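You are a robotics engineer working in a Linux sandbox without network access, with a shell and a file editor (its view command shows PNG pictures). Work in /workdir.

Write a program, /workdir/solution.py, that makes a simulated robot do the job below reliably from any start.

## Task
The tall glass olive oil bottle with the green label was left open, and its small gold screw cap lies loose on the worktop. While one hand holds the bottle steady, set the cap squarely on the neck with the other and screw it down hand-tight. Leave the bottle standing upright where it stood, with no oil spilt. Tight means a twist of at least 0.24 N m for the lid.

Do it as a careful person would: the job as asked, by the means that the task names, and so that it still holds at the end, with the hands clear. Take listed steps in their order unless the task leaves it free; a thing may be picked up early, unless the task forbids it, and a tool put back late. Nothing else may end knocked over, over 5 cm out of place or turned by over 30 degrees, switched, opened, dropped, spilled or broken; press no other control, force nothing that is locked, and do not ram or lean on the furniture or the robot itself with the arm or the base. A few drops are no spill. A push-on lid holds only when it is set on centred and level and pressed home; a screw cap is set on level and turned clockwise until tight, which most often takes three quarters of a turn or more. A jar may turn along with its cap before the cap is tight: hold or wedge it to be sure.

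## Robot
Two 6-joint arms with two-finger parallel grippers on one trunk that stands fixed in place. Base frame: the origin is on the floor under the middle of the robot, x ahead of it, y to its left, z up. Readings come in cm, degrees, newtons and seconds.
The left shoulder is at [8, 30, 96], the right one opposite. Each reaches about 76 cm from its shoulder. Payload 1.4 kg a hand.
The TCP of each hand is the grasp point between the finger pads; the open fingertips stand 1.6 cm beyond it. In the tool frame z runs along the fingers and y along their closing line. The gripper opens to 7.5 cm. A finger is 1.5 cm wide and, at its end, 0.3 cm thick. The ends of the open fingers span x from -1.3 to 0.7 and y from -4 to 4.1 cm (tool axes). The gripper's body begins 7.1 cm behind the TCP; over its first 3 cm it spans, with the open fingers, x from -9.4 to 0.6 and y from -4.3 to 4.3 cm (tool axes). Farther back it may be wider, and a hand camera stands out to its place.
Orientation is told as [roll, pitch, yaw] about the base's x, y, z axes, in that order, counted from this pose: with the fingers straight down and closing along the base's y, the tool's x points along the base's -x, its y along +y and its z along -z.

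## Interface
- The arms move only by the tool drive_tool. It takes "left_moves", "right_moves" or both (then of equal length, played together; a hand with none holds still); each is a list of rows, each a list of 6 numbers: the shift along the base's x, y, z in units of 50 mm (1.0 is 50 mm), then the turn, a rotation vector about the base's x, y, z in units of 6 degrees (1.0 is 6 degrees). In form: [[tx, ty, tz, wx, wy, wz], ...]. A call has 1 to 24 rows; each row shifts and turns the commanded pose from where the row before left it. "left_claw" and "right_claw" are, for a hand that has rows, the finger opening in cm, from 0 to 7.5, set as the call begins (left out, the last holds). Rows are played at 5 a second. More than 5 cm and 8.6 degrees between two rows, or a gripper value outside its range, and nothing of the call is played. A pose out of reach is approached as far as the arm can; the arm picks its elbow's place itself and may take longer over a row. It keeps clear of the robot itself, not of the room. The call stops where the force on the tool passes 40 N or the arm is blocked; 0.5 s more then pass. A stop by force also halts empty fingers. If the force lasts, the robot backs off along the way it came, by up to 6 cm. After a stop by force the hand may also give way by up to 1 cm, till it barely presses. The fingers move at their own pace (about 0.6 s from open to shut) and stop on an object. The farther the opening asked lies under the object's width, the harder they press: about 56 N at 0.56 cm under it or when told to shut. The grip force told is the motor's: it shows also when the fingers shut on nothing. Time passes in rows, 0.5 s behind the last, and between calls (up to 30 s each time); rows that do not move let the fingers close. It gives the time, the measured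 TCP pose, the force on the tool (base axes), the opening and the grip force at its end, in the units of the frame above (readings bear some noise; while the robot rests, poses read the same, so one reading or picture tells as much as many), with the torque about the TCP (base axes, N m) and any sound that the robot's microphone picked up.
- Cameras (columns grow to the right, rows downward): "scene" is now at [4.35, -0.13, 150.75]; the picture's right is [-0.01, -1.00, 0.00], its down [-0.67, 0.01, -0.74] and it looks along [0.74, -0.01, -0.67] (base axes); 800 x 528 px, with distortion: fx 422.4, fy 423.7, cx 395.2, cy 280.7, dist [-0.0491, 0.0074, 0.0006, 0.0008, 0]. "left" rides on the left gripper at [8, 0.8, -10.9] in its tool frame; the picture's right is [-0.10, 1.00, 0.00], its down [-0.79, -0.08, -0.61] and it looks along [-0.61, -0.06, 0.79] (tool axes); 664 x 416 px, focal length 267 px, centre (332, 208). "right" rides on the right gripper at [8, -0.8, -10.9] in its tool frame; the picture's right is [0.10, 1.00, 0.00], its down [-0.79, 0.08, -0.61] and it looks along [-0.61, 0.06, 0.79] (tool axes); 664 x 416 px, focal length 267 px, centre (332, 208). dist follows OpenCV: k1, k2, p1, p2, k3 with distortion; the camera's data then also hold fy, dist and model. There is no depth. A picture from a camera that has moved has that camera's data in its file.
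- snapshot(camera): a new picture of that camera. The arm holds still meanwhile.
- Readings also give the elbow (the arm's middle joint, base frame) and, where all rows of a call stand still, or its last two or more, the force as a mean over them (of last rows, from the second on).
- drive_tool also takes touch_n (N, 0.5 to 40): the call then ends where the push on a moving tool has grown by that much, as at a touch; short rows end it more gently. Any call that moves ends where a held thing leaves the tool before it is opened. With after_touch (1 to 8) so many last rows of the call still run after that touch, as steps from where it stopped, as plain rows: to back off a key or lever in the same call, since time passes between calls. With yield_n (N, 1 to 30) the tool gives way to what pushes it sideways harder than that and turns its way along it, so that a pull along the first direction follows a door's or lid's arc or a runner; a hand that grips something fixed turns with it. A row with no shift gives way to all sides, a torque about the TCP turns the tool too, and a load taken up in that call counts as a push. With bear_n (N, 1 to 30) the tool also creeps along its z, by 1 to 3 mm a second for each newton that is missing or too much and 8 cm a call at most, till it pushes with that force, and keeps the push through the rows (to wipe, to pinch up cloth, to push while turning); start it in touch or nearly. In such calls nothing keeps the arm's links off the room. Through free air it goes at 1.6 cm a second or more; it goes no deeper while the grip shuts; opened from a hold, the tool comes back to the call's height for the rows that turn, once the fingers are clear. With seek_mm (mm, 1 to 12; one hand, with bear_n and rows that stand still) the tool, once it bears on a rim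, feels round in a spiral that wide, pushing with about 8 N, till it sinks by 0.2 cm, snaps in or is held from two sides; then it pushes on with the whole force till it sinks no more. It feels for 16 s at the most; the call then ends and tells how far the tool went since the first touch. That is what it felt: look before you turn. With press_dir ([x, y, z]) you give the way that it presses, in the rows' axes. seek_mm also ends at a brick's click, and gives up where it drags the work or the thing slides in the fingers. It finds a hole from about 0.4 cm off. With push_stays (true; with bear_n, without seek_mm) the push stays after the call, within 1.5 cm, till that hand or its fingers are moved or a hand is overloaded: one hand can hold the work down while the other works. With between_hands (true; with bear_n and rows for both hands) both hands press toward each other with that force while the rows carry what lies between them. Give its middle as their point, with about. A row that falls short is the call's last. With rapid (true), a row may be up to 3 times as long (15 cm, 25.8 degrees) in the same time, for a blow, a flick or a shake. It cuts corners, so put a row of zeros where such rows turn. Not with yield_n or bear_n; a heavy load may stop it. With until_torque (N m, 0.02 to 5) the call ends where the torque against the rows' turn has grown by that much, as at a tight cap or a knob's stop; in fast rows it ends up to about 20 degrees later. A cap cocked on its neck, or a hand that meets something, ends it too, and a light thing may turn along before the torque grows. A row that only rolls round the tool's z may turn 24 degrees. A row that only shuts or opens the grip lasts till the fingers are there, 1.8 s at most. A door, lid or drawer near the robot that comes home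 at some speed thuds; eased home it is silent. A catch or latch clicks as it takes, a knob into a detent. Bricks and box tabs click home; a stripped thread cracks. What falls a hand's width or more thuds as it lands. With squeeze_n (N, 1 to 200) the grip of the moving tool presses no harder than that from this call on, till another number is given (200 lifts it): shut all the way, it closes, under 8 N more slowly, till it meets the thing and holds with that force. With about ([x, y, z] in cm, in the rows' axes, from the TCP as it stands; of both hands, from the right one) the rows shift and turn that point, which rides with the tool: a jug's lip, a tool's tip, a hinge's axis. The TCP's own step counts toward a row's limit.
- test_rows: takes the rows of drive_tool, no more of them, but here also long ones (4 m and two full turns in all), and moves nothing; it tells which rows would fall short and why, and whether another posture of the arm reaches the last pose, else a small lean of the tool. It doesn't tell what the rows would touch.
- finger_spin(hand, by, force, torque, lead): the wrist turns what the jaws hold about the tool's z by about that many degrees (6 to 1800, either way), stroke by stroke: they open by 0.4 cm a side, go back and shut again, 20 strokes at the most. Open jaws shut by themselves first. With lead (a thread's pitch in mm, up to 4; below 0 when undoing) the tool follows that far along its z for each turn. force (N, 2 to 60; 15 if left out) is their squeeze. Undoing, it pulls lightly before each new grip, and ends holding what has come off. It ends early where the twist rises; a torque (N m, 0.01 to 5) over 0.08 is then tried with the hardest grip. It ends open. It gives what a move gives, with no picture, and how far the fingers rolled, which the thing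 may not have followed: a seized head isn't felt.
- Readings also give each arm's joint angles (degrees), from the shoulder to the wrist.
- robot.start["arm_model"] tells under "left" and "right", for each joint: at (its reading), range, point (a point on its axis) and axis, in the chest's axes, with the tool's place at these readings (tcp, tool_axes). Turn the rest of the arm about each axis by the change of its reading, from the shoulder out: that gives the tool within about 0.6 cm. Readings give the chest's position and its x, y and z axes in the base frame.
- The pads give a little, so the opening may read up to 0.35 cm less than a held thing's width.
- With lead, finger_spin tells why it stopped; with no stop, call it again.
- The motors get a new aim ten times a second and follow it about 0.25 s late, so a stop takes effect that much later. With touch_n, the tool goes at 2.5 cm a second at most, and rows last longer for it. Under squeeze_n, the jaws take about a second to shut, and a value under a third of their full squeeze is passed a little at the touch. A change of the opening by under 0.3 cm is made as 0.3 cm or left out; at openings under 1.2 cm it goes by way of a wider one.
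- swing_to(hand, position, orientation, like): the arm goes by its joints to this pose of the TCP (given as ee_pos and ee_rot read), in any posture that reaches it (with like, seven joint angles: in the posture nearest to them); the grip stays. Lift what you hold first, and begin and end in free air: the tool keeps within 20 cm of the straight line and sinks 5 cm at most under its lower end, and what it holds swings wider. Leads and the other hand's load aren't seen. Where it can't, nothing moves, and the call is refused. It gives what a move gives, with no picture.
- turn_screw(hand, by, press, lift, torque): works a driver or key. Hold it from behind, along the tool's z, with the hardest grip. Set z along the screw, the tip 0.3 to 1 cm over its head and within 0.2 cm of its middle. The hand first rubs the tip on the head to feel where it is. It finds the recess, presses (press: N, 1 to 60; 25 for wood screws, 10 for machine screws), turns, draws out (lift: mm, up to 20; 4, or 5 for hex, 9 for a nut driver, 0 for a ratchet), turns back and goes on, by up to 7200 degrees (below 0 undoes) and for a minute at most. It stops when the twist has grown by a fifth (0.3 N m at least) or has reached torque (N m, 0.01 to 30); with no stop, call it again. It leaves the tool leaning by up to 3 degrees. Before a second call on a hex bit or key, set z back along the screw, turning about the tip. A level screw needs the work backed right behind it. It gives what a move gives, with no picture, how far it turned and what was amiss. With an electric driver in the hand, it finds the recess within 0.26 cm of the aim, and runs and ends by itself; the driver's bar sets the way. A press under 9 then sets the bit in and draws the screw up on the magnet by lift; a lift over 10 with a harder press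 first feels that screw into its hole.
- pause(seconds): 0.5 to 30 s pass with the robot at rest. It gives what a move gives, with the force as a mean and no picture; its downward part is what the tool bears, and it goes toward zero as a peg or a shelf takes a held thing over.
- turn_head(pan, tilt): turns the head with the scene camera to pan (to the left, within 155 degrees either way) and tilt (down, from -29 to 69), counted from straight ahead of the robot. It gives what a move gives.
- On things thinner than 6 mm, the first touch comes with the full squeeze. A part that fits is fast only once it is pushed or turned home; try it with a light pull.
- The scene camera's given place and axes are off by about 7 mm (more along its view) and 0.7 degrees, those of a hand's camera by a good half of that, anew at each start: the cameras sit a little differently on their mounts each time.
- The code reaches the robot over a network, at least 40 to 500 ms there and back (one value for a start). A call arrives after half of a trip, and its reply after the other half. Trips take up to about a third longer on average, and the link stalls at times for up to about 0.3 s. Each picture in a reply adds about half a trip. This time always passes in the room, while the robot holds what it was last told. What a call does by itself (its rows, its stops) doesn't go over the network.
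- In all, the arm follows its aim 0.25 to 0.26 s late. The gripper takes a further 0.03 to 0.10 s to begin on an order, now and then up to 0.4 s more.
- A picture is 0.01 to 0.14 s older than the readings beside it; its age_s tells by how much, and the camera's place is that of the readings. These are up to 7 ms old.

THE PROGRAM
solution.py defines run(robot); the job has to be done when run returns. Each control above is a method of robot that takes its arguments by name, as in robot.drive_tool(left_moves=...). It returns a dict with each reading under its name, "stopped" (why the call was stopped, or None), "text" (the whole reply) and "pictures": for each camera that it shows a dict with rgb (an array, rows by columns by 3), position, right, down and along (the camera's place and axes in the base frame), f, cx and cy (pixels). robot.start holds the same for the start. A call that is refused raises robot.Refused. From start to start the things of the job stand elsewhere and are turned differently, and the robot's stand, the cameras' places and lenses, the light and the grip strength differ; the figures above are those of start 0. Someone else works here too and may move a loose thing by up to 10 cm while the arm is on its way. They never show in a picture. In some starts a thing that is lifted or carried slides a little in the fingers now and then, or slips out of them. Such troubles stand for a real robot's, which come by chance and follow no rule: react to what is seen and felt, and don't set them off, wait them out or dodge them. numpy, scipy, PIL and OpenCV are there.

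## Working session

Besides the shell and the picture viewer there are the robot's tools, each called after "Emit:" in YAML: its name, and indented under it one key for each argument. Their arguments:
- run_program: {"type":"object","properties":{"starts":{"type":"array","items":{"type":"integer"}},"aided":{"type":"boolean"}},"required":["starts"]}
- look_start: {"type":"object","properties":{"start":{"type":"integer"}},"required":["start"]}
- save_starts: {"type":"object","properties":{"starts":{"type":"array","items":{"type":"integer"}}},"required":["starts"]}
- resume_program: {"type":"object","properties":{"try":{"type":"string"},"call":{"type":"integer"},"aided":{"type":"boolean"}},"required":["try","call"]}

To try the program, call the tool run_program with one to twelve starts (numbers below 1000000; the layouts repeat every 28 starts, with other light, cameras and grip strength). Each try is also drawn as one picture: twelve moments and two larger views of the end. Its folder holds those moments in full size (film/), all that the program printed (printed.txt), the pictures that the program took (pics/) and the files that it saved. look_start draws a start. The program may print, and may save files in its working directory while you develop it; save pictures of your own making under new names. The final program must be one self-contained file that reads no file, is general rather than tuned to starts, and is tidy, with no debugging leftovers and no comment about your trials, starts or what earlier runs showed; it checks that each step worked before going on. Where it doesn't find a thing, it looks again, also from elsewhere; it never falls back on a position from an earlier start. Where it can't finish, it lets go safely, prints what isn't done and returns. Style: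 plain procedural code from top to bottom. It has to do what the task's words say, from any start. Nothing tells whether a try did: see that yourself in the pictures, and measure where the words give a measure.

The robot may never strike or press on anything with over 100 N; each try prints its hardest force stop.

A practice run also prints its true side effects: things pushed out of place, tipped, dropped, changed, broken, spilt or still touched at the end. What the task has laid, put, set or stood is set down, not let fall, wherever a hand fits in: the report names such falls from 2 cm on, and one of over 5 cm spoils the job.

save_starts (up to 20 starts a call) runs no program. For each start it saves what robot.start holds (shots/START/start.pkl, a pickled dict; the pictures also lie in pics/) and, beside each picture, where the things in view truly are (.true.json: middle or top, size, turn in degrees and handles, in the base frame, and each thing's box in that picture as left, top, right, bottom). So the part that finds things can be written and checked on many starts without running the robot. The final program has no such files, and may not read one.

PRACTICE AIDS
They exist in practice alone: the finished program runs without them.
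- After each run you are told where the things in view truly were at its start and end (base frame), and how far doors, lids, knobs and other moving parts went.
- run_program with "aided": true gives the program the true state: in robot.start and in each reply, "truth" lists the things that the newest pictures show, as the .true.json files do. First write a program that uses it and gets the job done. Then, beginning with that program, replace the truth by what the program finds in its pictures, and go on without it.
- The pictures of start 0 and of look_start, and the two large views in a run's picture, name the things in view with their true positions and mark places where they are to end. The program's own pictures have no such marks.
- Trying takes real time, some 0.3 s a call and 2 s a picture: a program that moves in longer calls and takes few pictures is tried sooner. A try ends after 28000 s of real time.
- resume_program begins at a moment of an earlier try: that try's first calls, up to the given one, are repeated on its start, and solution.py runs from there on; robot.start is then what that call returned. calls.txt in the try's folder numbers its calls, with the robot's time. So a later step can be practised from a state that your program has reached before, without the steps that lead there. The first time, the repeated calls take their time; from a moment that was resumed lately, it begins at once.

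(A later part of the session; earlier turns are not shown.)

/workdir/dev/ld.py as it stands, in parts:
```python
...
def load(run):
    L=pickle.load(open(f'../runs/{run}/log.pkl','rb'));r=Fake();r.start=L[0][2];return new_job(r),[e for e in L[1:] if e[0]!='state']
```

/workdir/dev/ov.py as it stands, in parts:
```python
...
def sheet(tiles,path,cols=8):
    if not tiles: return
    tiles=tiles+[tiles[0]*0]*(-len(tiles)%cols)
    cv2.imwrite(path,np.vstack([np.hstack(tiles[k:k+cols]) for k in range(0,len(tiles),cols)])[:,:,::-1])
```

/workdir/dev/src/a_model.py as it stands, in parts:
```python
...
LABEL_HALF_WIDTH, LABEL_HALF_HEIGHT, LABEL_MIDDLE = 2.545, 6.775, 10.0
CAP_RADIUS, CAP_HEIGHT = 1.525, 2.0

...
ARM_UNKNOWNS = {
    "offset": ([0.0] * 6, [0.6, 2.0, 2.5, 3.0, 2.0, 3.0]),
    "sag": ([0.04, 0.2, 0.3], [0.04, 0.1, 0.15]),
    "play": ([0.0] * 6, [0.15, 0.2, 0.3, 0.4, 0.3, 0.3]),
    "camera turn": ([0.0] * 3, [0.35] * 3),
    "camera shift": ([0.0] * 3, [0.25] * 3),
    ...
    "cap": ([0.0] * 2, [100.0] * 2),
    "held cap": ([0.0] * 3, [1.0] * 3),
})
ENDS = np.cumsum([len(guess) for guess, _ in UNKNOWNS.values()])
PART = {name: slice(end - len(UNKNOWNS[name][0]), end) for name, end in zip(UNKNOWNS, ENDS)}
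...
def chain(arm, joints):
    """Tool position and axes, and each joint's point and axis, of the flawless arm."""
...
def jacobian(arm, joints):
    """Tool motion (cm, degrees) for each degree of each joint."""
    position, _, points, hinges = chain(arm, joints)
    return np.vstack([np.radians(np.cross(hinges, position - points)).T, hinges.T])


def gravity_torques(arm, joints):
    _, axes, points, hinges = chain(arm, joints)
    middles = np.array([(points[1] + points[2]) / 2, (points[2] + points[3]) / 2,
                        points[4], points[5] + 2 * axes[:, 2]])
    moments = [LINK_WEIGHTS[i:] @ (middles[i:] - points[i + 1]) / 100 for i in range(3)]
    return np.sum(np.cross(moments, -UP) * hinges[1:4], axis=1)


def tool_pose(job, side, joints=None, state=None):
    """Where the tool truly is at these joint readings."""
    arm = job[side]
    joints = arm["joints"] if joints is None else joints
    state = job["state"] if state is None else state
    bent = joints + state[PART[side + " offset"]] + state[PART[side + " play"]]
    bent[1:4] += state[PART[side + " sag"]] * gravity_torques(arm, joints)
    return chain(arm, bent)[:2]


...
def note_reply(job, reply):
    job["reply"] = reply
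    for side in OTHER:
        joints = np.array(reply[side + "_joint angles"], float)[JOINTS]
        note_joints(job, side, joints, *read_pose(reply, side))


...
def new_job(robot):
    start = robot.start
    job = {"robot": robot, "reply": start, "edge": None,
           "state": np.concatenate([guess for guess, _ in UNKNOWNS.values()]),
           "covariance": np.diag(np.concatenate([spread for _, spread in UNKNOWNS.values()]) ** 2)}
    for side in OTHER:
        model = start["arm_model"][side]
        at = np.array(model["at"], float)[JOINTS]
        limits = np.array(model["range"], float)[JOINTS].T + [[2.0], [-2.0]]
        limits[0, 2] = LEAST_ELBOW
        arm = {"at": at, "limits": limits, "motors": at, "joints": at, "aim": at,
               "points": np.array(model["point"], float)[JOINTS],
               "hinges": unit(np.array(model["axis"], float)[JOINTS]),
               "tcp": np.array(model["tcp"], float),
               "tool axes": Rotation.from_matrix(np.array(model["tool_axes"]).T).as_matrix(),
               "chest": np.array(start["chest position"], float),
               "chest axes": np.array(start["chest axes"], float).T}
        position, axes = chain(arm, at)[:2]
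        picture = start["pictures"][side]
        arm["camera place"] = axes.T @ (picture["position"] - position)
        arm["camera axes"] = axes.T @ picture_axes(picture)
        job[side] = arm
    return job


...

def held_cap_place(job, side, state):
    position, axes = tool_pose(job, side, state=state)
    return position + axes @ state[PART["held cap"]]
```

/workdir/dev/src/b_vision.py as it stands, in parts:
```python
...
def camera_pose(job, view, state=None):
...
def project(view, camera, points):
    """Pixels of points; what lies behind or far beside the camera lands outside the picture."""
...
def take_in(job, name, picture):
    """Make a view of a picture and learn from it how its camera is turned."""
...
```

```bash
cd /workdir/dev; cat mock.py; echo ------; cat ld.py; echo ------; cat ov.py; echo -----; cat t12.py; echo ----; cat t1.py
```

```text
"""kinematic mock: python3 mock.py START  (runs ../solution.py with sightings stubbed by the truth)"""
import sys,pickle,os,json,numpy as np
os.makedirs('/tmp/mock',exist_ok=True);os.chdir('/tmp/mock')
def main(st,capshift=(0,0),botshift=(0,0)):
    G={};exec(open('/workdir/solution.py').read(),G);Rot=G['Rotation']
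    S=pickle.load(open(f'/workdir/shots/{st}/start.pkl','rb'))
    T=json.load(open(f'/workdir/shots/{st}/pics/000_scene.true.json'));T=T.get('things',T) if isinstance(T,dict) else T
    b0=np.array([x for x in T if x['name']=='olive oil bottle'][0]['centre']);W=dict(cap=b0[:2]+[3,-14]+capshift,b=b0[:2]+botshift,held=None)
    class R:
        start=S;Refused=Exception
    r=R();J=G['new_job'](r);J['state'][:]=0;cmd={s:G['chain'](J[s],J[s]['at'])[:2] for s in('left','right')};q={s:J[s]['at'].copy() for s in cmd};w={s:7.5 for s in cmd};tm=[0]
    def reply():
        o=dict(stopped=None,text='',time=round(tm[0],1),pictures={})
        for s in cmd:
            p,A=G['chain'](J[s],q[s])[:2];o.update({s+'_ee_pos':p.round(2),s+'_ee_rot':Rot.from_matrix(A@np.diag([-1.,1,-1])).as_euler('xyz',degrees=True).round(1),s+'_joint angles':np.insert(q[s],2,0).round(1),s+'_ft_force':np.zeros(3),s+'_wrist_torque':np.zeros(3),s+'_grip_width':w[s],s+'_finger_force':0})
        return o
    def drive_tool(**k):
        for s in cmd:
            if s+'_moves' in k: assert 1<=len(k[s+'_moves'])<=24
            for row in k.get(s+'_moves',[]):
                row=np.array(row);assert np.linalg.norm(row[:3])<=1 and np.linalg.norm(row[3:])*6<=8.6;tm[0]+=.2
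                cmd[s]=(cmd[s][0]+5*row[:3],G['turn'](6*row[3:])@cmd[s][1]);a,e=G['solve'](J,s,cmd[s],q[s]);f=G['FRICTION']-G['BACKLASH'];q[s]=np.clip(q[s],a-f,a+f)
                if e>1: print('OUT OF REACH',s,e,a)
            if s+'_claw' in k:
                z=G['chain'](J[s],q[s])[0][2];w[s]=max(k[s+'_claw'],6.27 if 97<z<112 else 3.0)
        tm[0]+=.8;return reply()
    def snapshot(camera):
        p=dict(S['pictures'][camera])
        if camera!='scene':
            P,A=G['chain'](J[camera],q[camera])[:2];C=A@J[camera]['camera axes'];p.update(position=P+A@J[camera]['camera place'],right=C[:,0],down=C[:,1],along=C[:,2])
        return dict(pictures={camera:p})
    r.drive_tool=drive_tool;r.snapshot=snapshot;r.turn_head=lambda **k:reply();r.pause=lambda **k:reply()
    def setter(name,val):
        def f(job,view,*a,**k):
            if name=='cap' and 'cap seen' in W: return True
            job['state'][G['PART'][name]]=val();W[name+' seen']=1;P=G['PART'][name];job['covariance'][P,P]=np.eye(len(val()))*.01;return True
        return f
    G.update(room_axes=lambda *a:None,sight_bottle=setter('bottle',lambda:np.r_[W['b'],0]),sight_cap=setter('cap',lambda:W['cap']),sight_edge=lambda *a:b0[0]-7.2,sight_fingertips=lambda *a:True,sight_neck=lambda *a,**k:True,sight_held_cap=lambda *a,**k:True)
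    G['run'](r);return tm[0],G
if __name__=='__main__':
    for st in sys.argv[1:]: print(st,main(int(st))[0])
------
exec(open('t1.py').read().split("if __name__")[0]);exec(open('src/c_motion.py').read());exec(open('ov.py').read())
def tr(r):
    t=r.get('truth');t=t.get('things',t) if isinstance(t,dict) else t
    return {x['name']:x for x in t or []}
def load(run):
    L=pickle.load(open(f'../runs/{run}/log.pkl','rb'));r=Fake();r.start=L[0][2];return new_job(r),[e for e in L[1:] if e[0]!='state']
------
def overlay(job,view,colour,outline,t,size=240,feat=False):
    cam=camera_pose(job,view);px,n=outline_pixels(view,cam,outline,t['place'])
    c=(px.min(0)+px.max(0))/2;h=max(np.ptp(px,axis=0).max()*0.75,14);s=size/2/h
    M=np.array([[s,0,size/2-s*c[0]],[0,s,size/2-s*c[1]]])
    src=view['rgb']
    if feat:
        f=view[colour];w=cv2.warpAffine(f,M,(size,size),borderMode=cv2.BORDER_REPLICATE);lo,hi=np.percentile(w,[2,98]);src=np.dstack([np.clip((f-lo)/(hi-lo+1e-6)*255,0,255).astype(np.uint8)]*3)
    im=cv2.warpAffine(src,M,(size,size),flags=cv2.INTER_CUBIC)
    for p,e,g in zip(px,t['edges'],t['good']):
        cv2.circle(im,tuple(np.clip(M@np.r_[p,1],-999,999).astype(int).tolist()),1,(0,255,255),-1)
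        cv2.circle(im,tuple(np.clip(M@np.r_[e,1],-999,999).astype(int).tolist()),1,(0,0,255) if g else (255,0,0),-1)
    cv2.putText(im,f"{t['share']:.2f}",(3,size-5),0,0.45,(255,0,255))
    return im
def sheet(tiles,path,cols=8):
    if not tiles: return
    tiles=tiles+[tiles[0]*0]*(-len(tiles)%cols)
    cv2.imwrite(path,np.vstack([np.hstack(tiles[k:k+cols]) for k in range(0,len(tiles),cols)])[:,:,::-1])
-----
exec(open('ld.py').read())
from scipy.optimize import least_squares
D=pickle.load(open('/tmp/D2.pkl','rb'));D1=pickle.load(open('/tmp/D.pkl','rb'))[:2]
for k,(job,obs) in enumerate(D1):
    for o in obs: o['n']=0;o['t']=20;o['q']=o['q']-BACKLASH*o['slack']
for k,(job,obs) in enumerate(D+D1):
    arm=job['right'];O=[o for o in obs if o['s']=='right' and (o['n']<11 or 'lid' in o) and o['t']<(115 if k==0 else 999)]
    names=dict(off=6,sag=3,cam=3,cap=3,creep=3,base=3,bl=6);E_=np.cumsum(list(names.values()));P={k:slice(e-names[k],e) for k,e in zip(names,E_)}
    S=np.r_[.5,1,1,3,2,3,.1,.15,.3,[.4]*3,[2]*3,[.3]*3,[1]*3,[.2]*6];mean=np.zeros(len(S));mean[6:9]=.04,.1,.2
    for insag in (0,1):
        def f(x,show=0):
            out=[(x-mean)/S];E=[];Q=[]
            q=arm['at']+x[P['off']];q[1:4]+=insag*x[P['sag']]*gravity_torques(arm,arm['at']);ref=chain(arm,q)[0]-chain(arm,arm['at'])[0]
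            for o in O:
                q=o['q']+x[P['off']];q[1:4]+=x[P['sag']]*gravity_torques(arm,o['q']);p,R,pts,_=chain(arm,q)
                p=p+x[P['base']]-ref
                e=turn_vector(R@turn(x[P['cam']])@arm['camera axes']@o['seen'][0].T);E.append(e);out.append(np.linalg.solve(np.linalg.cholesky(o['seen'][1]+np.eye(3)*0.15**2),e))
                if 'lid' in o: e=p+R@(x[P['cap']]+x[P['creep']]*(o['t']-20)/100)-o['lid'];Q.append(e);out.append(e/0.06)
                if show==2 and o['n']%2==0: print(o['n'],o['q'].round(0),E[-1],np.sqrt(np.diag(o['seen'][1])),Q[-1] if Q else '')
            return (np.median(np.abs(E),0)*1.48,np.std(Q,0)) if show else np.concatenate(out)
        r=least_squares(f,mean,loss='soft_l1');print(insag,len(O),round(r.cost,1),*f(r.x,1),*[f'{k} {r.x[P[k]]}' for k in ('off','sag','cam','cap','creep','base')])
    if k==1: f(r.x,2)
----
import pickle,sys,json,time
src=open('src/a_model.py').read()+open('src/b_vision.py').read()
exec(src)
np.set_printoptions(suppress=True,precision=2,linewidth=200)
class Fake: pass
last={}
_trace=trace
def trace(*a,**k):
    t=_trace(*a,**k);last['t']=t;return t
def truth_of(i):
    T=json.load(open(f'../shots/{i}/pics/000_scene.true.json'));T=T.get('things',T) if isinstance(T,dict) else T
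    return {x['name']:x for x in T}
if __name__=='__main__':
  for i in range(40):
    r=Fake();r.start=pickle.load(open(f'../shots/{i}/start.pkl','rb'));job=new_job(r);t=time.time()
    v=take_in(job,'scene',r.start['pictures']['scene']);T=truth_of(i);b=np.array(T['olive oil bottle']['centre'])
    ok=sight_bottle(job,v,[62,0],30);s1=last['t']['share'];ok2=sight_cap(job,v,known(job,'bottle')[:2],24);s2=last['t']['share']
    e=sight_edge(job,v) if ok2 else None
    print(i,v.get('levelled'),known(job,'room yaw'),ok,round(s1,2),known(job,'bottle')-[b[0],b[1],0],ok2,round(s2,2),known(job,'cap')-b[:2]-[3,-14],known(job,'worktop'),e and round(e-known(job,'cap')[0],2),round(time.time()-t,1))
```

```bash
cd /workdir; head -c 9000 runs/007_start17/log.txt; ls runs/007_start17 runs/007_start17/pics | head -40
```

```text
   trace green 0.77 [ 61.31  -0.35 102.68   0.58]
   learn True -> [ 61.31  -0.35 101.     0.58]
   trace gold 1.0 [ 65.63 -14.31  92.29]
   learn True -> [ 65.63 -14.31  92.  ]
   edge 55.7709404847698
#1 t3.5 l n9 p [ 36.    28.   105.22] a [-9.6 59.8  0.4] lag [ 0.07 -0.63 -0.22  0.25 -0.57 -0.35] F [-0.  0. -0.] T [0.03 0.   0.01] w 7.5   left joints allow a turn about the tool's z of: [120.0, -130.0]
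#2 look left True ('oli', [62.0, 0.0, 105.4], -90.0, 0) ('lid', [65.0, -14.0, 92.0], -90.0, 0)
#3 t6.5 r n9 p [ 35.76 -28.03 105.11] a [ 9.3 60.2 -0.5] lag [ 0.02 -0.41 -0.52 -0.06 -0.76 -0.57] F [ 0.  0. -1.] T [-0.02  0.04 -0.04] w 7.5   right joints allow a turn about the tool's z of: [130.0, -120.0]
#4 look right True ('oli', [62.0, 0.0, 105.4], -90.0, 0) ('lid', [65.0, -14.0, 92.0], -90.0, 0)
#5 t9.5 r n9 p [ 52.09 -17.76 105.99] a [14.6 39.9 -0.1] lag [-0.02  0.76 -0.8  -0.25 -0.06  0.01] F [-4. -1. -3.] T [-0.03  0.05  0.07] w 7.5   right joints allow a turn about the tool's z of: [120.0, -120.0]
#6 look right True ('oli', [62.0, 0.0, 105.4], -90.0, 0) ('lid', [65.0, -14.0, 92.0], -90.0, 0)
   tips True [ 0.63  0.2  -0.13]
   trace green 0.96 [61.04  0.02 99.65 -0.53]
   learn True -> [ 60.59  -0.14 100.75  -0.51]
   trace gold 1.0 [ 63.61 -13.86  91.82]
   learn True -> [ 63.93 -13.81  91.71]
   edge None
tilt 50
#7 t12.6 r n7 p [ 60.04 -14.89  97.94] a [14.7 49.7 -0.1] lag [ 0.27  1.08 -0.83  0.65  0.27  0.28] F [-7. -2. -2.] T [ 0.02 -0.09  0.02] w 7.5   right joints allow a turn about the tool's z of: [110.0, -120.0]
#8 look right True ('oli', [62.0, 0.0, 105.4], -90.0, 0) ('lid', [65.0, -14.0, 92.0], -90.0, 0)
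   trace gold 1.0 [ 63.72 -13.96  91.54]
   learn True -> [ 63.59 -13.97  91.76]
#9 t15.2 r n7 p [ 63.6  -13.89  94.3 ] a [14.8 49.8  0. ] lag [-0.08  0.8  -0.76  0.72 -0.34  0.21] F [-10.  -3.  -3.] T [-0.01 -0.08  0.02] w 7.5   right joints allow a turn about the tool's z of: [110.0, -120.0]
   settled 0.09 [0.01 0.08 0.04] [ 0.05 -0.15  0.03]
#10 look right True ('oli', [62.0, 0.0, 105.4], -90.0, 0) ('lid', [65.0, -14.0, 92.0], -90.0, 0)
   trace gold 0.97 [ 63.84 -13.68  92.13]
   learn True -> [ 64.06 -13.7   91.71]
#11 t17.7 r n5 p [ 64.09 -13.75  92.38] a [14.7 50.1  0.1] lag [ 0.11  0.52  0.92 -0.71  0.31  0.1 ] F [6. 1. 5.] T [0.07 0.11 0.11] w 7.5   right joints allow a turn about the tool's z of: [110.0, -120.0]
   settled 0.07 [ 0.03 -0.05 -0.03] [ 0.07  0.11 -0.17]
#12 look right True ('oli', [62.0, 0.0, 105.4], -90.0, 0) ('lid', [65.0, -14.0, 92.0], -90.0, 0)
#13 t21.5 r n6 p [ 64.27 -13.7   92.36] a [14.7 49.6  0.3] lag [ 0.08  0.64  0.43  0.02  0.46 -0.03] F [-4. -2.  0.] T [0.04 0.   0.04] w 3.12 {'right_claw': 0, 'squeeze_n': 40}  right joints allow a turn about the tool's z of: [110.0, -120.0]
#14 look right True ('oli', [62.0, 0.0, 105.4], -90.0, 0) ('lid', [65.1, -13.9, 92.0], -90.0, 0)
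#15 t24.1 r n7 p [ 62.18 -14.16  97.48] a [14.6 50.2 -0.2] lag [ 0.12 -1.07 -0.35  0.49  0.14 -0.32] F [ 3.  0. -2.] T [ 0.05 -0.04  0.01] w 3.12   right joints allow a turn about the tool's z of: [110.0, -120.0]
#16 look right True ('oli', [62.0, 0.0, 105.4], -90.0, 0) ('lid', [62.9, -14.4, 96.9], -89.0, 1)
#17 t27.5 r n11 p [ 52.21 -20.45  97.28] a [38.3 10.6 -2. ] lag [-0.42 -0.53  0.54 -1.   -0.73  0.19] F [ 4.  0. -1.] T [ 0.    0.03 -0.01] w 3.12   right joints allow a turn about the tool's z of: [120.0, -110.0]
#18 t28.9 r n3 p [ 52.32 -20.5   97.63] a [38.6  9.8 -2.4] lag [-0.4   0.67 -0.46 -0.82 -0.6   0.1 ] F [-2. -0.  1.] T [ 0.01  0.06 -0.04] w 3.12   right joints allow a turn about the tool's z of: [120.0, -110.0]
#19 t30.2 r n3 p [ 52.29 -20.5   97.36] a [38.6 10.3 -2.3] lag [ 0.17  0.48 -0.48  0.55  0.46 -0.1 ] F [-3.  0.  1.] T [-0.01 -0.05  0.02] w 3.12   right joints allow a turn about the tool's z of: [120.0, -110.0]
   settled 0.12 [-0.02  0.01 -0.11] [-0.15  0.12  0.1 ]
#20 look right True ('oli', [62.0, 0.0, 105.4], -90.0, 0) ('lid', [54.0, -20.4, 96.6], -62.0, 40)
#21 t34.8 r n16 p [ 60.05 -29.11 109.89] a [-27.   35.8   1.1] lag [ 0.12  0.47 -0.72  0.64  0.54  0.38] F [-9. -2. -6.] T [ 0.02 -0.05  0.02] w 3.12   right joints allow a turn about the tool's z of: [90.0, -140.0]
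#22 look right True ('oli', [62.0, 0.0, 105.4], -90.0, 0) ('lid', [61.2, -29.2, 109.5], -131.0, 15)
#23 t38.2 r n11 p [ 47.84 -23.06 102.3 ] a [ 6.8  0.2 -3. ] lag [ 0.16  0.16  0.6  -1.35 -0.15 -0.39] F [ 2. -1.  1.] T [ 0.05  0.08 -0.03] w 3.12   right joints allow a turn about the tool's z of: [110.0, -110.0]
#24 t39.6 r n3 p [ 47.88 -23.3  102.27] a [ 6.  -0.5 -3.2] lag [-0.31  0.31  0.09 -0.26 -0.35 -0.12] F [-1. -0.  2.] T [-0.04  0.09  0.06] w 3.12   right joints allow a turn about the tool's z of: [110.0, -110.0]
#25 t40.9 r n3 p [ 47.89 -23.19 102.27] a [ 6.5 -0.5 -2.8] lag [-0.09  0.29 -0.7   0.54 -0.07  0.12] F [-3. -0. -0.] T [ 0.   -0.05 -0.02] w 3.12   right joints allow a turn about the tool's z of: [110.0, -110.0]
   settled 0.14 [-0.04 -0.04 -0.13] [ 0.08 -0.23  0.02]
#26 look right True ('oli', [62.0, 0.0, 105.4], -90.0, 0) ('lid', [49.7, -23.3, 101.5], -93.0, 51)
#27 t43.9 r n9 p [ 44.98 -31.54 115.92] a [-15.5  20.4  14.1] lag [-0.46  0.52 -1.05  0.74  0.11  0.33] F [-0.  0. -2.] T [-0.05 -0.07  0.05] w 3.12   right joints allow a turn about the tool's z of: [90.0, -140.0]
#28 look right True ('oli', [62.0, 0.0, 105.4], -90.0, 0) ('lid', [46.4, -31.7, 115.0], -124.0, 32)
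#29 t47.2 r n10 p [ 63.12 -24.12 109.88] a [-7.4  1.1 14.4] lag [ 0.17  0.77 -0.73 -0.38 -0.22 -0.52] F [-6. -2. -1.] T [ 0.02  0.05 -0.01] w 3.12   right joints allow a turn about the tool's z of: [100.0, -130.0]
   settled 0.12 [-0.02  0.07  0.1 ] [ 0.25 -0.22  0.15]
#30 look right True ('oli', [62.0, 0.0, 105.4], -90.0, 0) ('lid', [64.9, -24.2, 109.6], -108.0, 51)
#31 t50.0 r n8 p [ 52.41 -34.05 112.6 ] a [11.6 27.3 12.4] lag [-0.22  0.79 -0.38  0.33 -0.38 -0.31] F [1. 2. 1.] T [ 0.01  0.05 -0.08] w 3.12   right joints allow a turn about the tool's z of: [110.0, -120.0]
#32 look right True ('oli', [62.0, 0.0, 105.4], -90.0, 0) ('lid', [53.8, -33.9, 112.0], -98.0, 25)
#33 t52.9 r n8 p [ 40.83 -27.33 107.16] a [-22.1  29.5  10.1] lag [-0.02 -0.79  0.79 -0.1   0.05  0.05] F [3. 0. 2.] T [ 0.01 -0.02  0.06] w 3.12   right joints allow a turn about the tool's z of: [80.0, -150.0]
#34 t54.2 r n3 p [ 40.7  -27.33 107.15] a [-21.7  29.4  10.5] lag [-0.28 -0.33  0.44 -0.71 -0.09  0.09] F [3. 2. 2.] T [ 0.    0.06 -0.05] w 3.12   right joints allow a turn about the tool's z of: [80.0, -150.0]
#35 t55.5 r n3 p [ 40.92 -27.43 107.07] a [-21.5  28.8  11. ] lag [-0.15 -0.2   0.01 -0.3  -0.07 -0.25] F [2. 1. 2.] T [0.   0.09 0.  ] w 3.12   right joints allow a turn about the tool's z of: [80.0, -150.0]
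#36 t56.9 r n3 p [ 40.94 -27.42 107.09] a [-21.6  28.7  10.8] lag [ 0.15 -0.26 -0.7   0.57  0.18 -0.24] F [ 1. -0. -2.] T [ 0.05 -0.03  0.05] w 3.12   right joints allow a turn about the tool's z of: [80.0, -150.0]
#37 t58.2 r n3 p [ 40.89 -27.37 107.13] a [-21.5  28.8  10.7] lag [ 0.05 -0.24 -0.88  0.6   0.17  0.28] F [-0. -1. -3.] T [ 0.01 -0.06  0.04] w 3.12   right joints allow a turn about the tool's z of: [80.0, -150.0]
   settled 0.13 [-0.06  0.02 -0.11] [-0.05 -0.4   0.39]
#38 look right True ('oli', [62.0, 0.0, 105.4], -90.0, 0) ('lid', [42.3, -27.5, 106.3], -130.0, 23)
#39 t61.2 r n9 p [ 54.17 -31.73 119.11] a [-1.3 21.6  7.8] lag [-0.13  0.83 -0.71  0.22 -0.09 -0.37] F [-4.  2. -5.] T [ 0.   -0.09 -0.06] w 3.12   right joints allow a turn about the tool's z of: [110.0, -120.0]
#40 look right True ('oli', [62.0, 0.0, 105.4], -90.0, 0) ('lid', [55.5, -31.8, 118.7], -107.0, 30)
#41 t64.3 r n9 p [ 43.41 -22.57 114.23] a [28.8  2.9  9.1] lag [ 0.41 -0.5   0.38 -0.47  0.18  0.11] F [ 3. -1. -1.] T [-0.02 -0.05  0.  ] w 3.12   right joints allow a turn about the tool's z of: [100.0, -120.0]
#42 t65.6 r n3 p [ 43.55 -22.54 113.97] a [28.5  3.4  9.3] lag [ 0.26  0.46 -0.68  0.42  0.21 -0.3 ] F [-3.  0. -2.] T [ 0.   -0.05 -0.01] w 3.12   right joints allow a turn about the tool's z of: [110.0, -120.0]
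#43 t66.9 r n3 p [ 43.6  -22.63 114.03] a [28.6  3.6  9.2] lag [-0.14  0.25 -0.49 -0.04 -0.15 -0.12] F [-2.  1. -2.] T [ 0.03 -0.04 -0.05] w 3.12   right joints allow a turn about the tool's z of: [110.0, -120.0]
#44 t68.2 r n3 p [ 43.56 -22.62 114.07] a [29.1  3.5  9.1] lag [-0.07  0.18 -0.52 -0.52  0.11  0.37] F [-3.  1. -2.] T [-0.03  0.05 -0.01] w 3.12   right joints allow a turn about the tool's z of: [100.0, -120.0]
#45 t69.6 r n3 p [ 43.61 -22.68 114.19] a [28.8  3.3  9.4] lag [-0.02  0.15 -0.52 -0.45  0.19  0.19] F [-3.  1. -2.] T [-0.01  0.02 -0.02] w 3.12   right joints allow a turn about the tool's z of: [100.0, -120.0]
   settled 0.07 [ 0.05 -0.04  0.  ] [0.17 0.36 0.49]
#46 look right True ('oli', [62.0, 0.0, 105.4], -90.0, 0) ('lid', [45.2, -22.6, 113.6], -72.0, 48)
#47 t72.8 r n10 p [ 44.64 -34.66 119.28] a [15.  43.1 -0.5] lag [-0.17  0.69 -0.95  0.73  0.26 -0.44] F [-6.  3. -9.] T [ 0.02 -0.07 -0.04] w 3.12   right joints alruns/007_start17:
calls.txt
film
film.png
log.pkl
log.txt
pics
printed.txt
solution.py
traces0.png

runs/007_start17/pics:
000_left.json
000_left.png
000_right.json
000_right.png
000_scene.json
000_scene.png
002_left.json
002_left.png
005_right.json
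005_right.png
007_right.json
007_right.png
010_right.json
010_right.png
012_right.json
012_right.png
015_right.json
015_right.png
017_right.json
017_right.png
020_right.json
020_right.png
025_right.json
025_right.png
027_right.json
027_right.png
032_right.json
032_right.png
```

```bash
cd /workdir; cat dev/mont.py; python3 - <<'E'
import cv2,numpy as np,glob
fs=['runs/007_start17/pics/005_right.png','runs/007_start17/pics/010_right.png','runs/007_start17/pics/015_right.png','runs/007_start17/pics/032_right.png']
L=sorted(glob.glob('runs/005_start0/pics/*left.png'));print(L)
fs+=[L[-1],L[-2]]
im=[cv2.imread(f) for f in fs]
cv2.imwrite('/tmp/m.png',np.vstack([np.hstack(im[i:i+2]) for i in range(0,6,2)]))
E
```

```text
import sys,cv2,numpy as np,glob
def mont(files,out,cols=3,w=664,h=416):
    ims=[]
    for f in files:
        im=cv2.resize(cv2.imread(f),(w,h),interpolation=cv2.INTER_AREA);cv2.putText(im,'/'.join(f.split('/')[-3::2]),(3,14),0,0.45,(0,255,255),1);ims.append(im)
    while len(ims)%cols: ims.append(np.zeros_like(ims[0]))
    cv2.imwrite(out,np.vstack([np.hstack(ims[i:i+cols]) for i in range(0,len(ims),cols)]))
if __name__=='__main__':
    mont(sys.argv[3:],sys.argv[1],int(sys.argv[2]))
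['runs/005_start0/pics/000_left.png', 'runs/005_start0/pics/002_left.png', 'runs/005_start0/pics/005_left.png', 'runs/005_start0/pics/052_left.png', 'runs/005_start0/pics/054_left.png', 'runs/005_start0/pics/056_left.png', 'runs/005_start0/pics/059_left.png', 'runs/005_start0/pics/061_left.png', 'runs/005_start0/pics/063_left.png', 'runs/005_start0/pics/066_left.png', 'runs/005_start0/pics/068_left.png']
```

View /tmp/m.png

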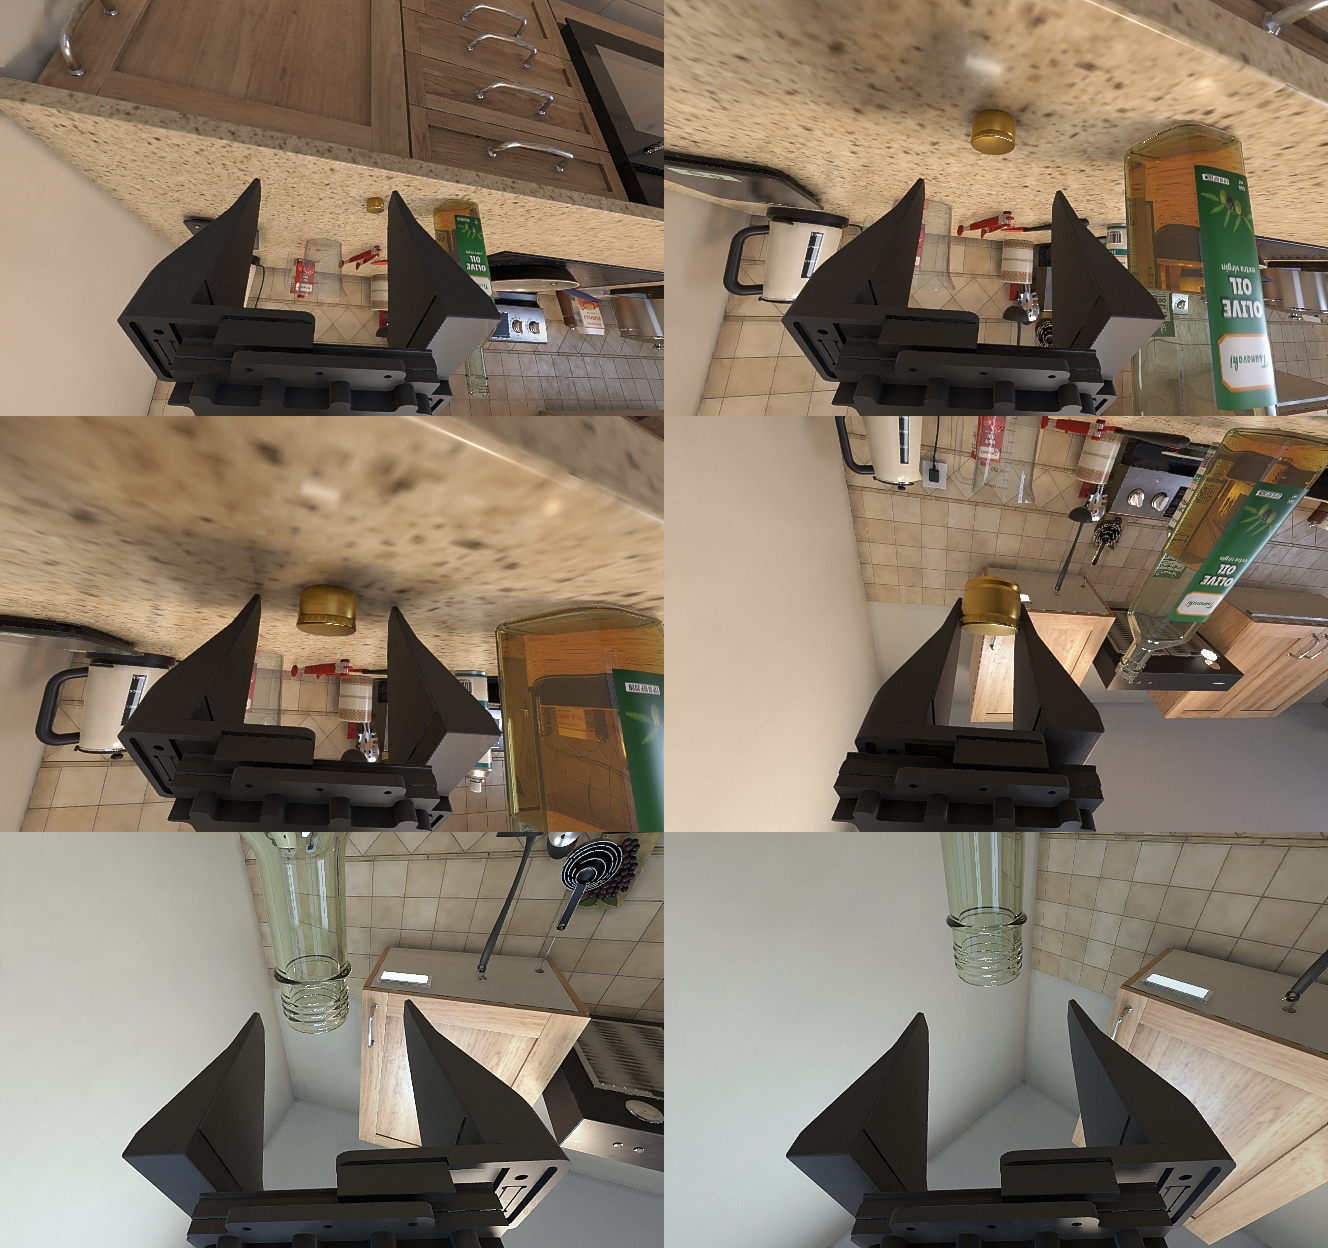

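```bash
cd /workdir; ls runs/004_start9/pics/*.png | tr '\n' ' '; python3 - <<'E'
import cv2,numpy as np,glob
def crop(f,x,y,h=60,s=4): 
    im=cv2.imread(f)[y-h:y+h,x-h:x+h];return cv2.resize(im,None,fx=s,fy=s,interpolation=cv2.INTER_CUBIC)
a=[crop(g,330,185) for g in glob.glob('runs/004_start9/pics/056*.png')+glob.glob('runs/004_start9/pics/062*.png')+['runs/007_start17/pics/032_right.png']]
b=[crop('runs/005_start0/pics/068_left.png',315,150),crop('runs/005_start0/pics/066_left.png',323,105),crop('runs/007_start17/pics/015_right.png',328,195)]
cv2.imwrite('/tmp/m.png',np.vstack([np.hstack(a[:3]),np.hstack(b)]))
E
```

```text
runs/004_start9/pics/000_left.png runs/004_start9/pics/000_right.png runs/004_start9/pics/000_scene.png runs/004_start9/pics/003_right.png runs/004_start9/pics/006_right.png runs/004_start9/pics/017_right.png runs/004_start9/pics/021_right.png runs/004_start9/pics/024_right.png runs/004_start9/pics/026_right.png runs/004_start9/pics/028_right.png runs/004_start9/pics/030_right.png runs/004_start9/pics/034_right.png runs/004_start9/pics/035_scene.png runs/004_start9/pics/037_right.png runs/004_start9/pics/046_scene.png runs/004_start9/pics/047_left.png runs/004_start9/pics/050_scene.png runs/004_start9/pics/051_right.png runs/004_start9/pics/053_right.png runs/004_start9/pics/055_right.png runs/004_start9/pics/056_right.png runs/004_start9/pics/058_right.png runs/004_start9/pics/059_right.png runs/004_start9/pics/062_right.png runs/004_start9/pics/063_right.png runs/004_start9/pics/065_left.png runs/004_start9/pics/067_left.png runs/004_start9/pics/070_left.png runs/004_start9/pics/072_left.png runs/004_start9/pics/073_scene.png 
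```

View /tmp/m.png

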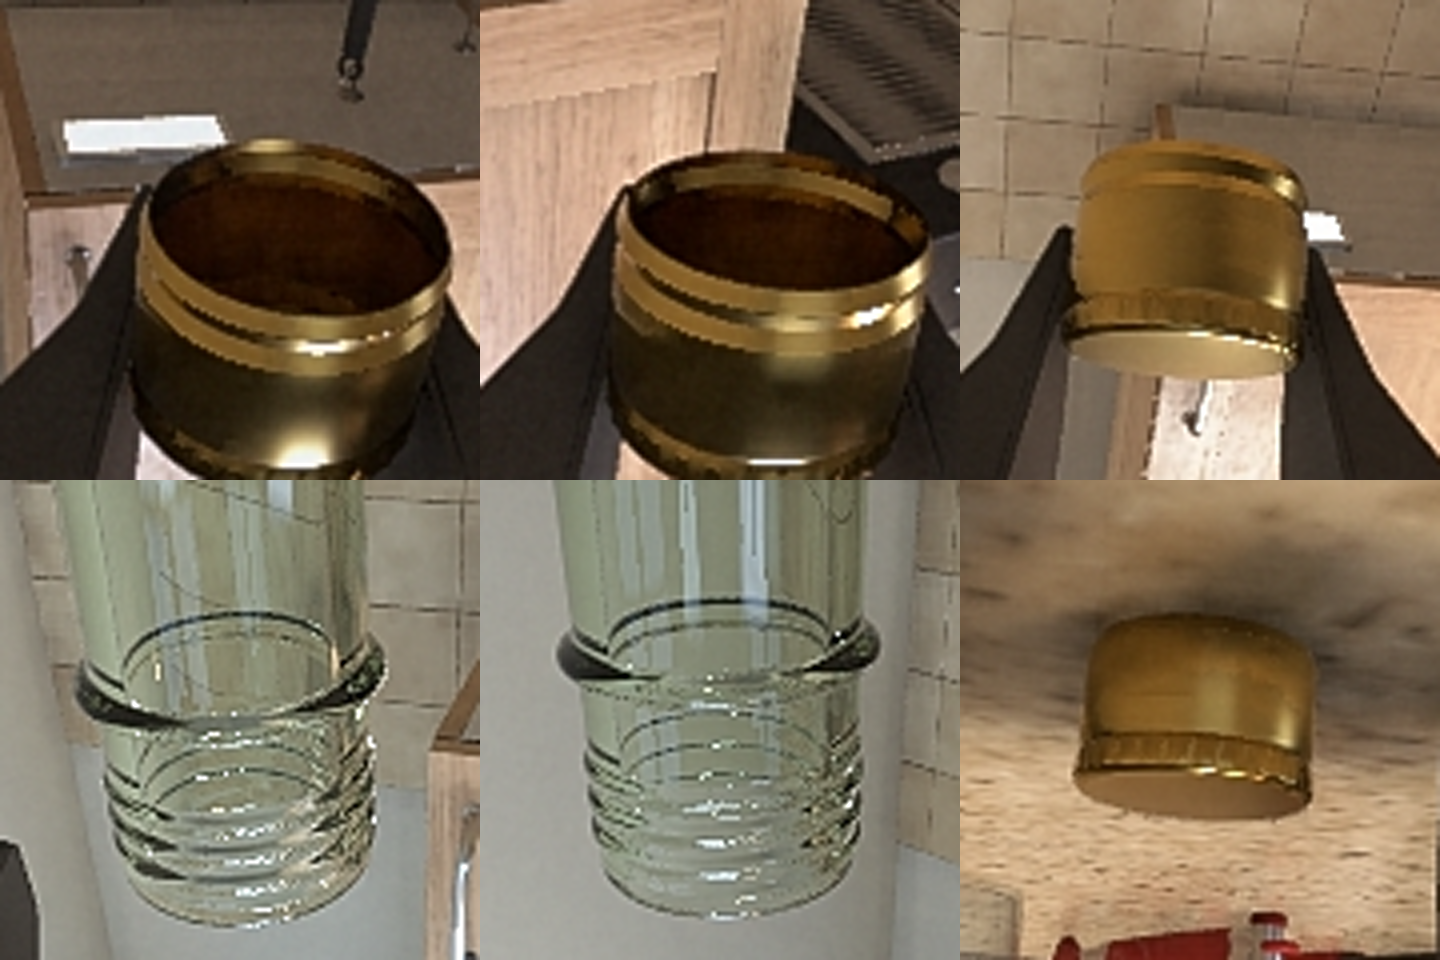

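```bash
cd /workdir/dev; cp -r src src_v1; python3 - <<'E'
import re
p='src/a_model.py';s=open(p).read()
s=s.replace('''    "offset": ([0.0] * 6, [0.6, 2.0, 2.5, 3.0, 2.0, 3.0]),
    "sag": ([0.04, 0.2, 0.3], [0.04, 0.1, 0.15]),
    "play": ([0.0] * 6, [0.15, 0.2, 0.3, 0.4, 0.3, 0.3]),
''','''    "offset": ([0.0] * 6, [0.4, 0.8, 0.8, 3.5, 1.5, 3.0]),
    "sag": ([0.03, 0.06, 0.3], [0.04, 0.08, 0.3]),
    "play": ([0.0] * 6, [0.08, 0.1, 0.15, 0.3, 0.25, 0.25]),
    "base shift": ([0.0] * 3, [0.2] * 3),
''')
s=s.replace('''    "held cap": ([0.0] * 3, [1.0] * 3),
''','''    "held cap": ([0.0] * 4, [1.0, 1.0, 1.0, 10.0]),
''')
s=s.replace('''    bent = joints + state[PART[side + " offset"]] + state[PART[side + " play"]]
    bent[1:4] += state[PART[side + " sag"]] * gravity_torques(arm, joints)
    return chain(arm, bent)[:2]
''','''    offset, sag = state[PART[side + " offset"]], state[PART[side + " sag"]]
    bent = joints + offset + state[PART[side + " play"]]
    bent[1:4] += sag * gravity_torques(arm, joints)
    position, axes = chain(arm, bent)[:2]
    # At the arm's rest the position reads true in spite of the joints' errors.
    at_rest = arm["rest slope"] @ offset + arm["rest slope"][:, 1:4] @ (sag * arm["rest torques"])
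    return position - at_rest + state[PART[side + " base shift"]], axes
''')
s=s.replace('''        position, axes = chain(arm, at)[:2]
        picture = start''','''        arm["rest slope"], arm["rest torques"] = jacobian(arm, at)[:3], gravity_torques(arm, at)
        position, axes = chain(arm, at)[:2]
        picture = start''')
s=s.replace('''def held_cap_place(job, side, state):
    position, axes = tool_pose(job, side, state=state)
    return position + axes @ state[PART["held cap"]]
''','''def held_cap_place(job, side, state):
    """The held cap's middle, and the tilt of the hand at which the cap is level."""
    position, axes = tool_pose(job, side, state=state)
    held = state[PART["held cap"]]
    return np.r_[position + axes @ held[:3], held[3]]
''')
s=s.replace('CAP_RADIUS, CAP_HEIGHT = 1.525, 2.0','CAP_RADIUS, CAP_HEIGHT, CAP_SKIRT = 1.525, 2.0, 0.45')
open(p,'w').write(s)
E
cat > t13.py <<'E'
exec(open('ld.py').read())
# finger mask check
def mask(job,side,view,opening):
    pose=tool_pose(job,side,view['joints']);cam=camera_pose(job,view);im=view['rgb'].copy()
    for sign in (-1,1):
        h=opening/2
        P=np.array([[0.7,h-0.3,2.4],[0.7,h+0.9,2.4],[0.7,h+3.2,-4.5],[0.7,h+2.5,-8],[0.7,0,-8],[0.7,0,-5.0],[0.7,h-1.4,-5.0],[-1.5,h-0.3,-1]])*[1,sign,1]
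        cv2.polylines(im,[project(view,cam,pose[0]+P@pose[1].T).astype(np.int32)],True,(255,0,0))
    return im
T=[]
for run,idx in (('007_start17',(1,2,8)),('007_start1',(0,2,6))):
    job,L=load(run);k=0;w=7.5
    for name,kw,r in L:
        if name=='drive_tool': note_reply(job,r);w=r['right_grip_width']
        if name=='snapshot':
            s=kw['camera'];v=take_in(job,s,r['pictures'][s])
            if k in idx: T.append(mask(job,s,v,w if s=='right' else 7.5))
            k+=1
            if k>8: break
sheet(T,'/tmp/m.png',2)
E
python3 t13.py
```

```text
(no output)
```

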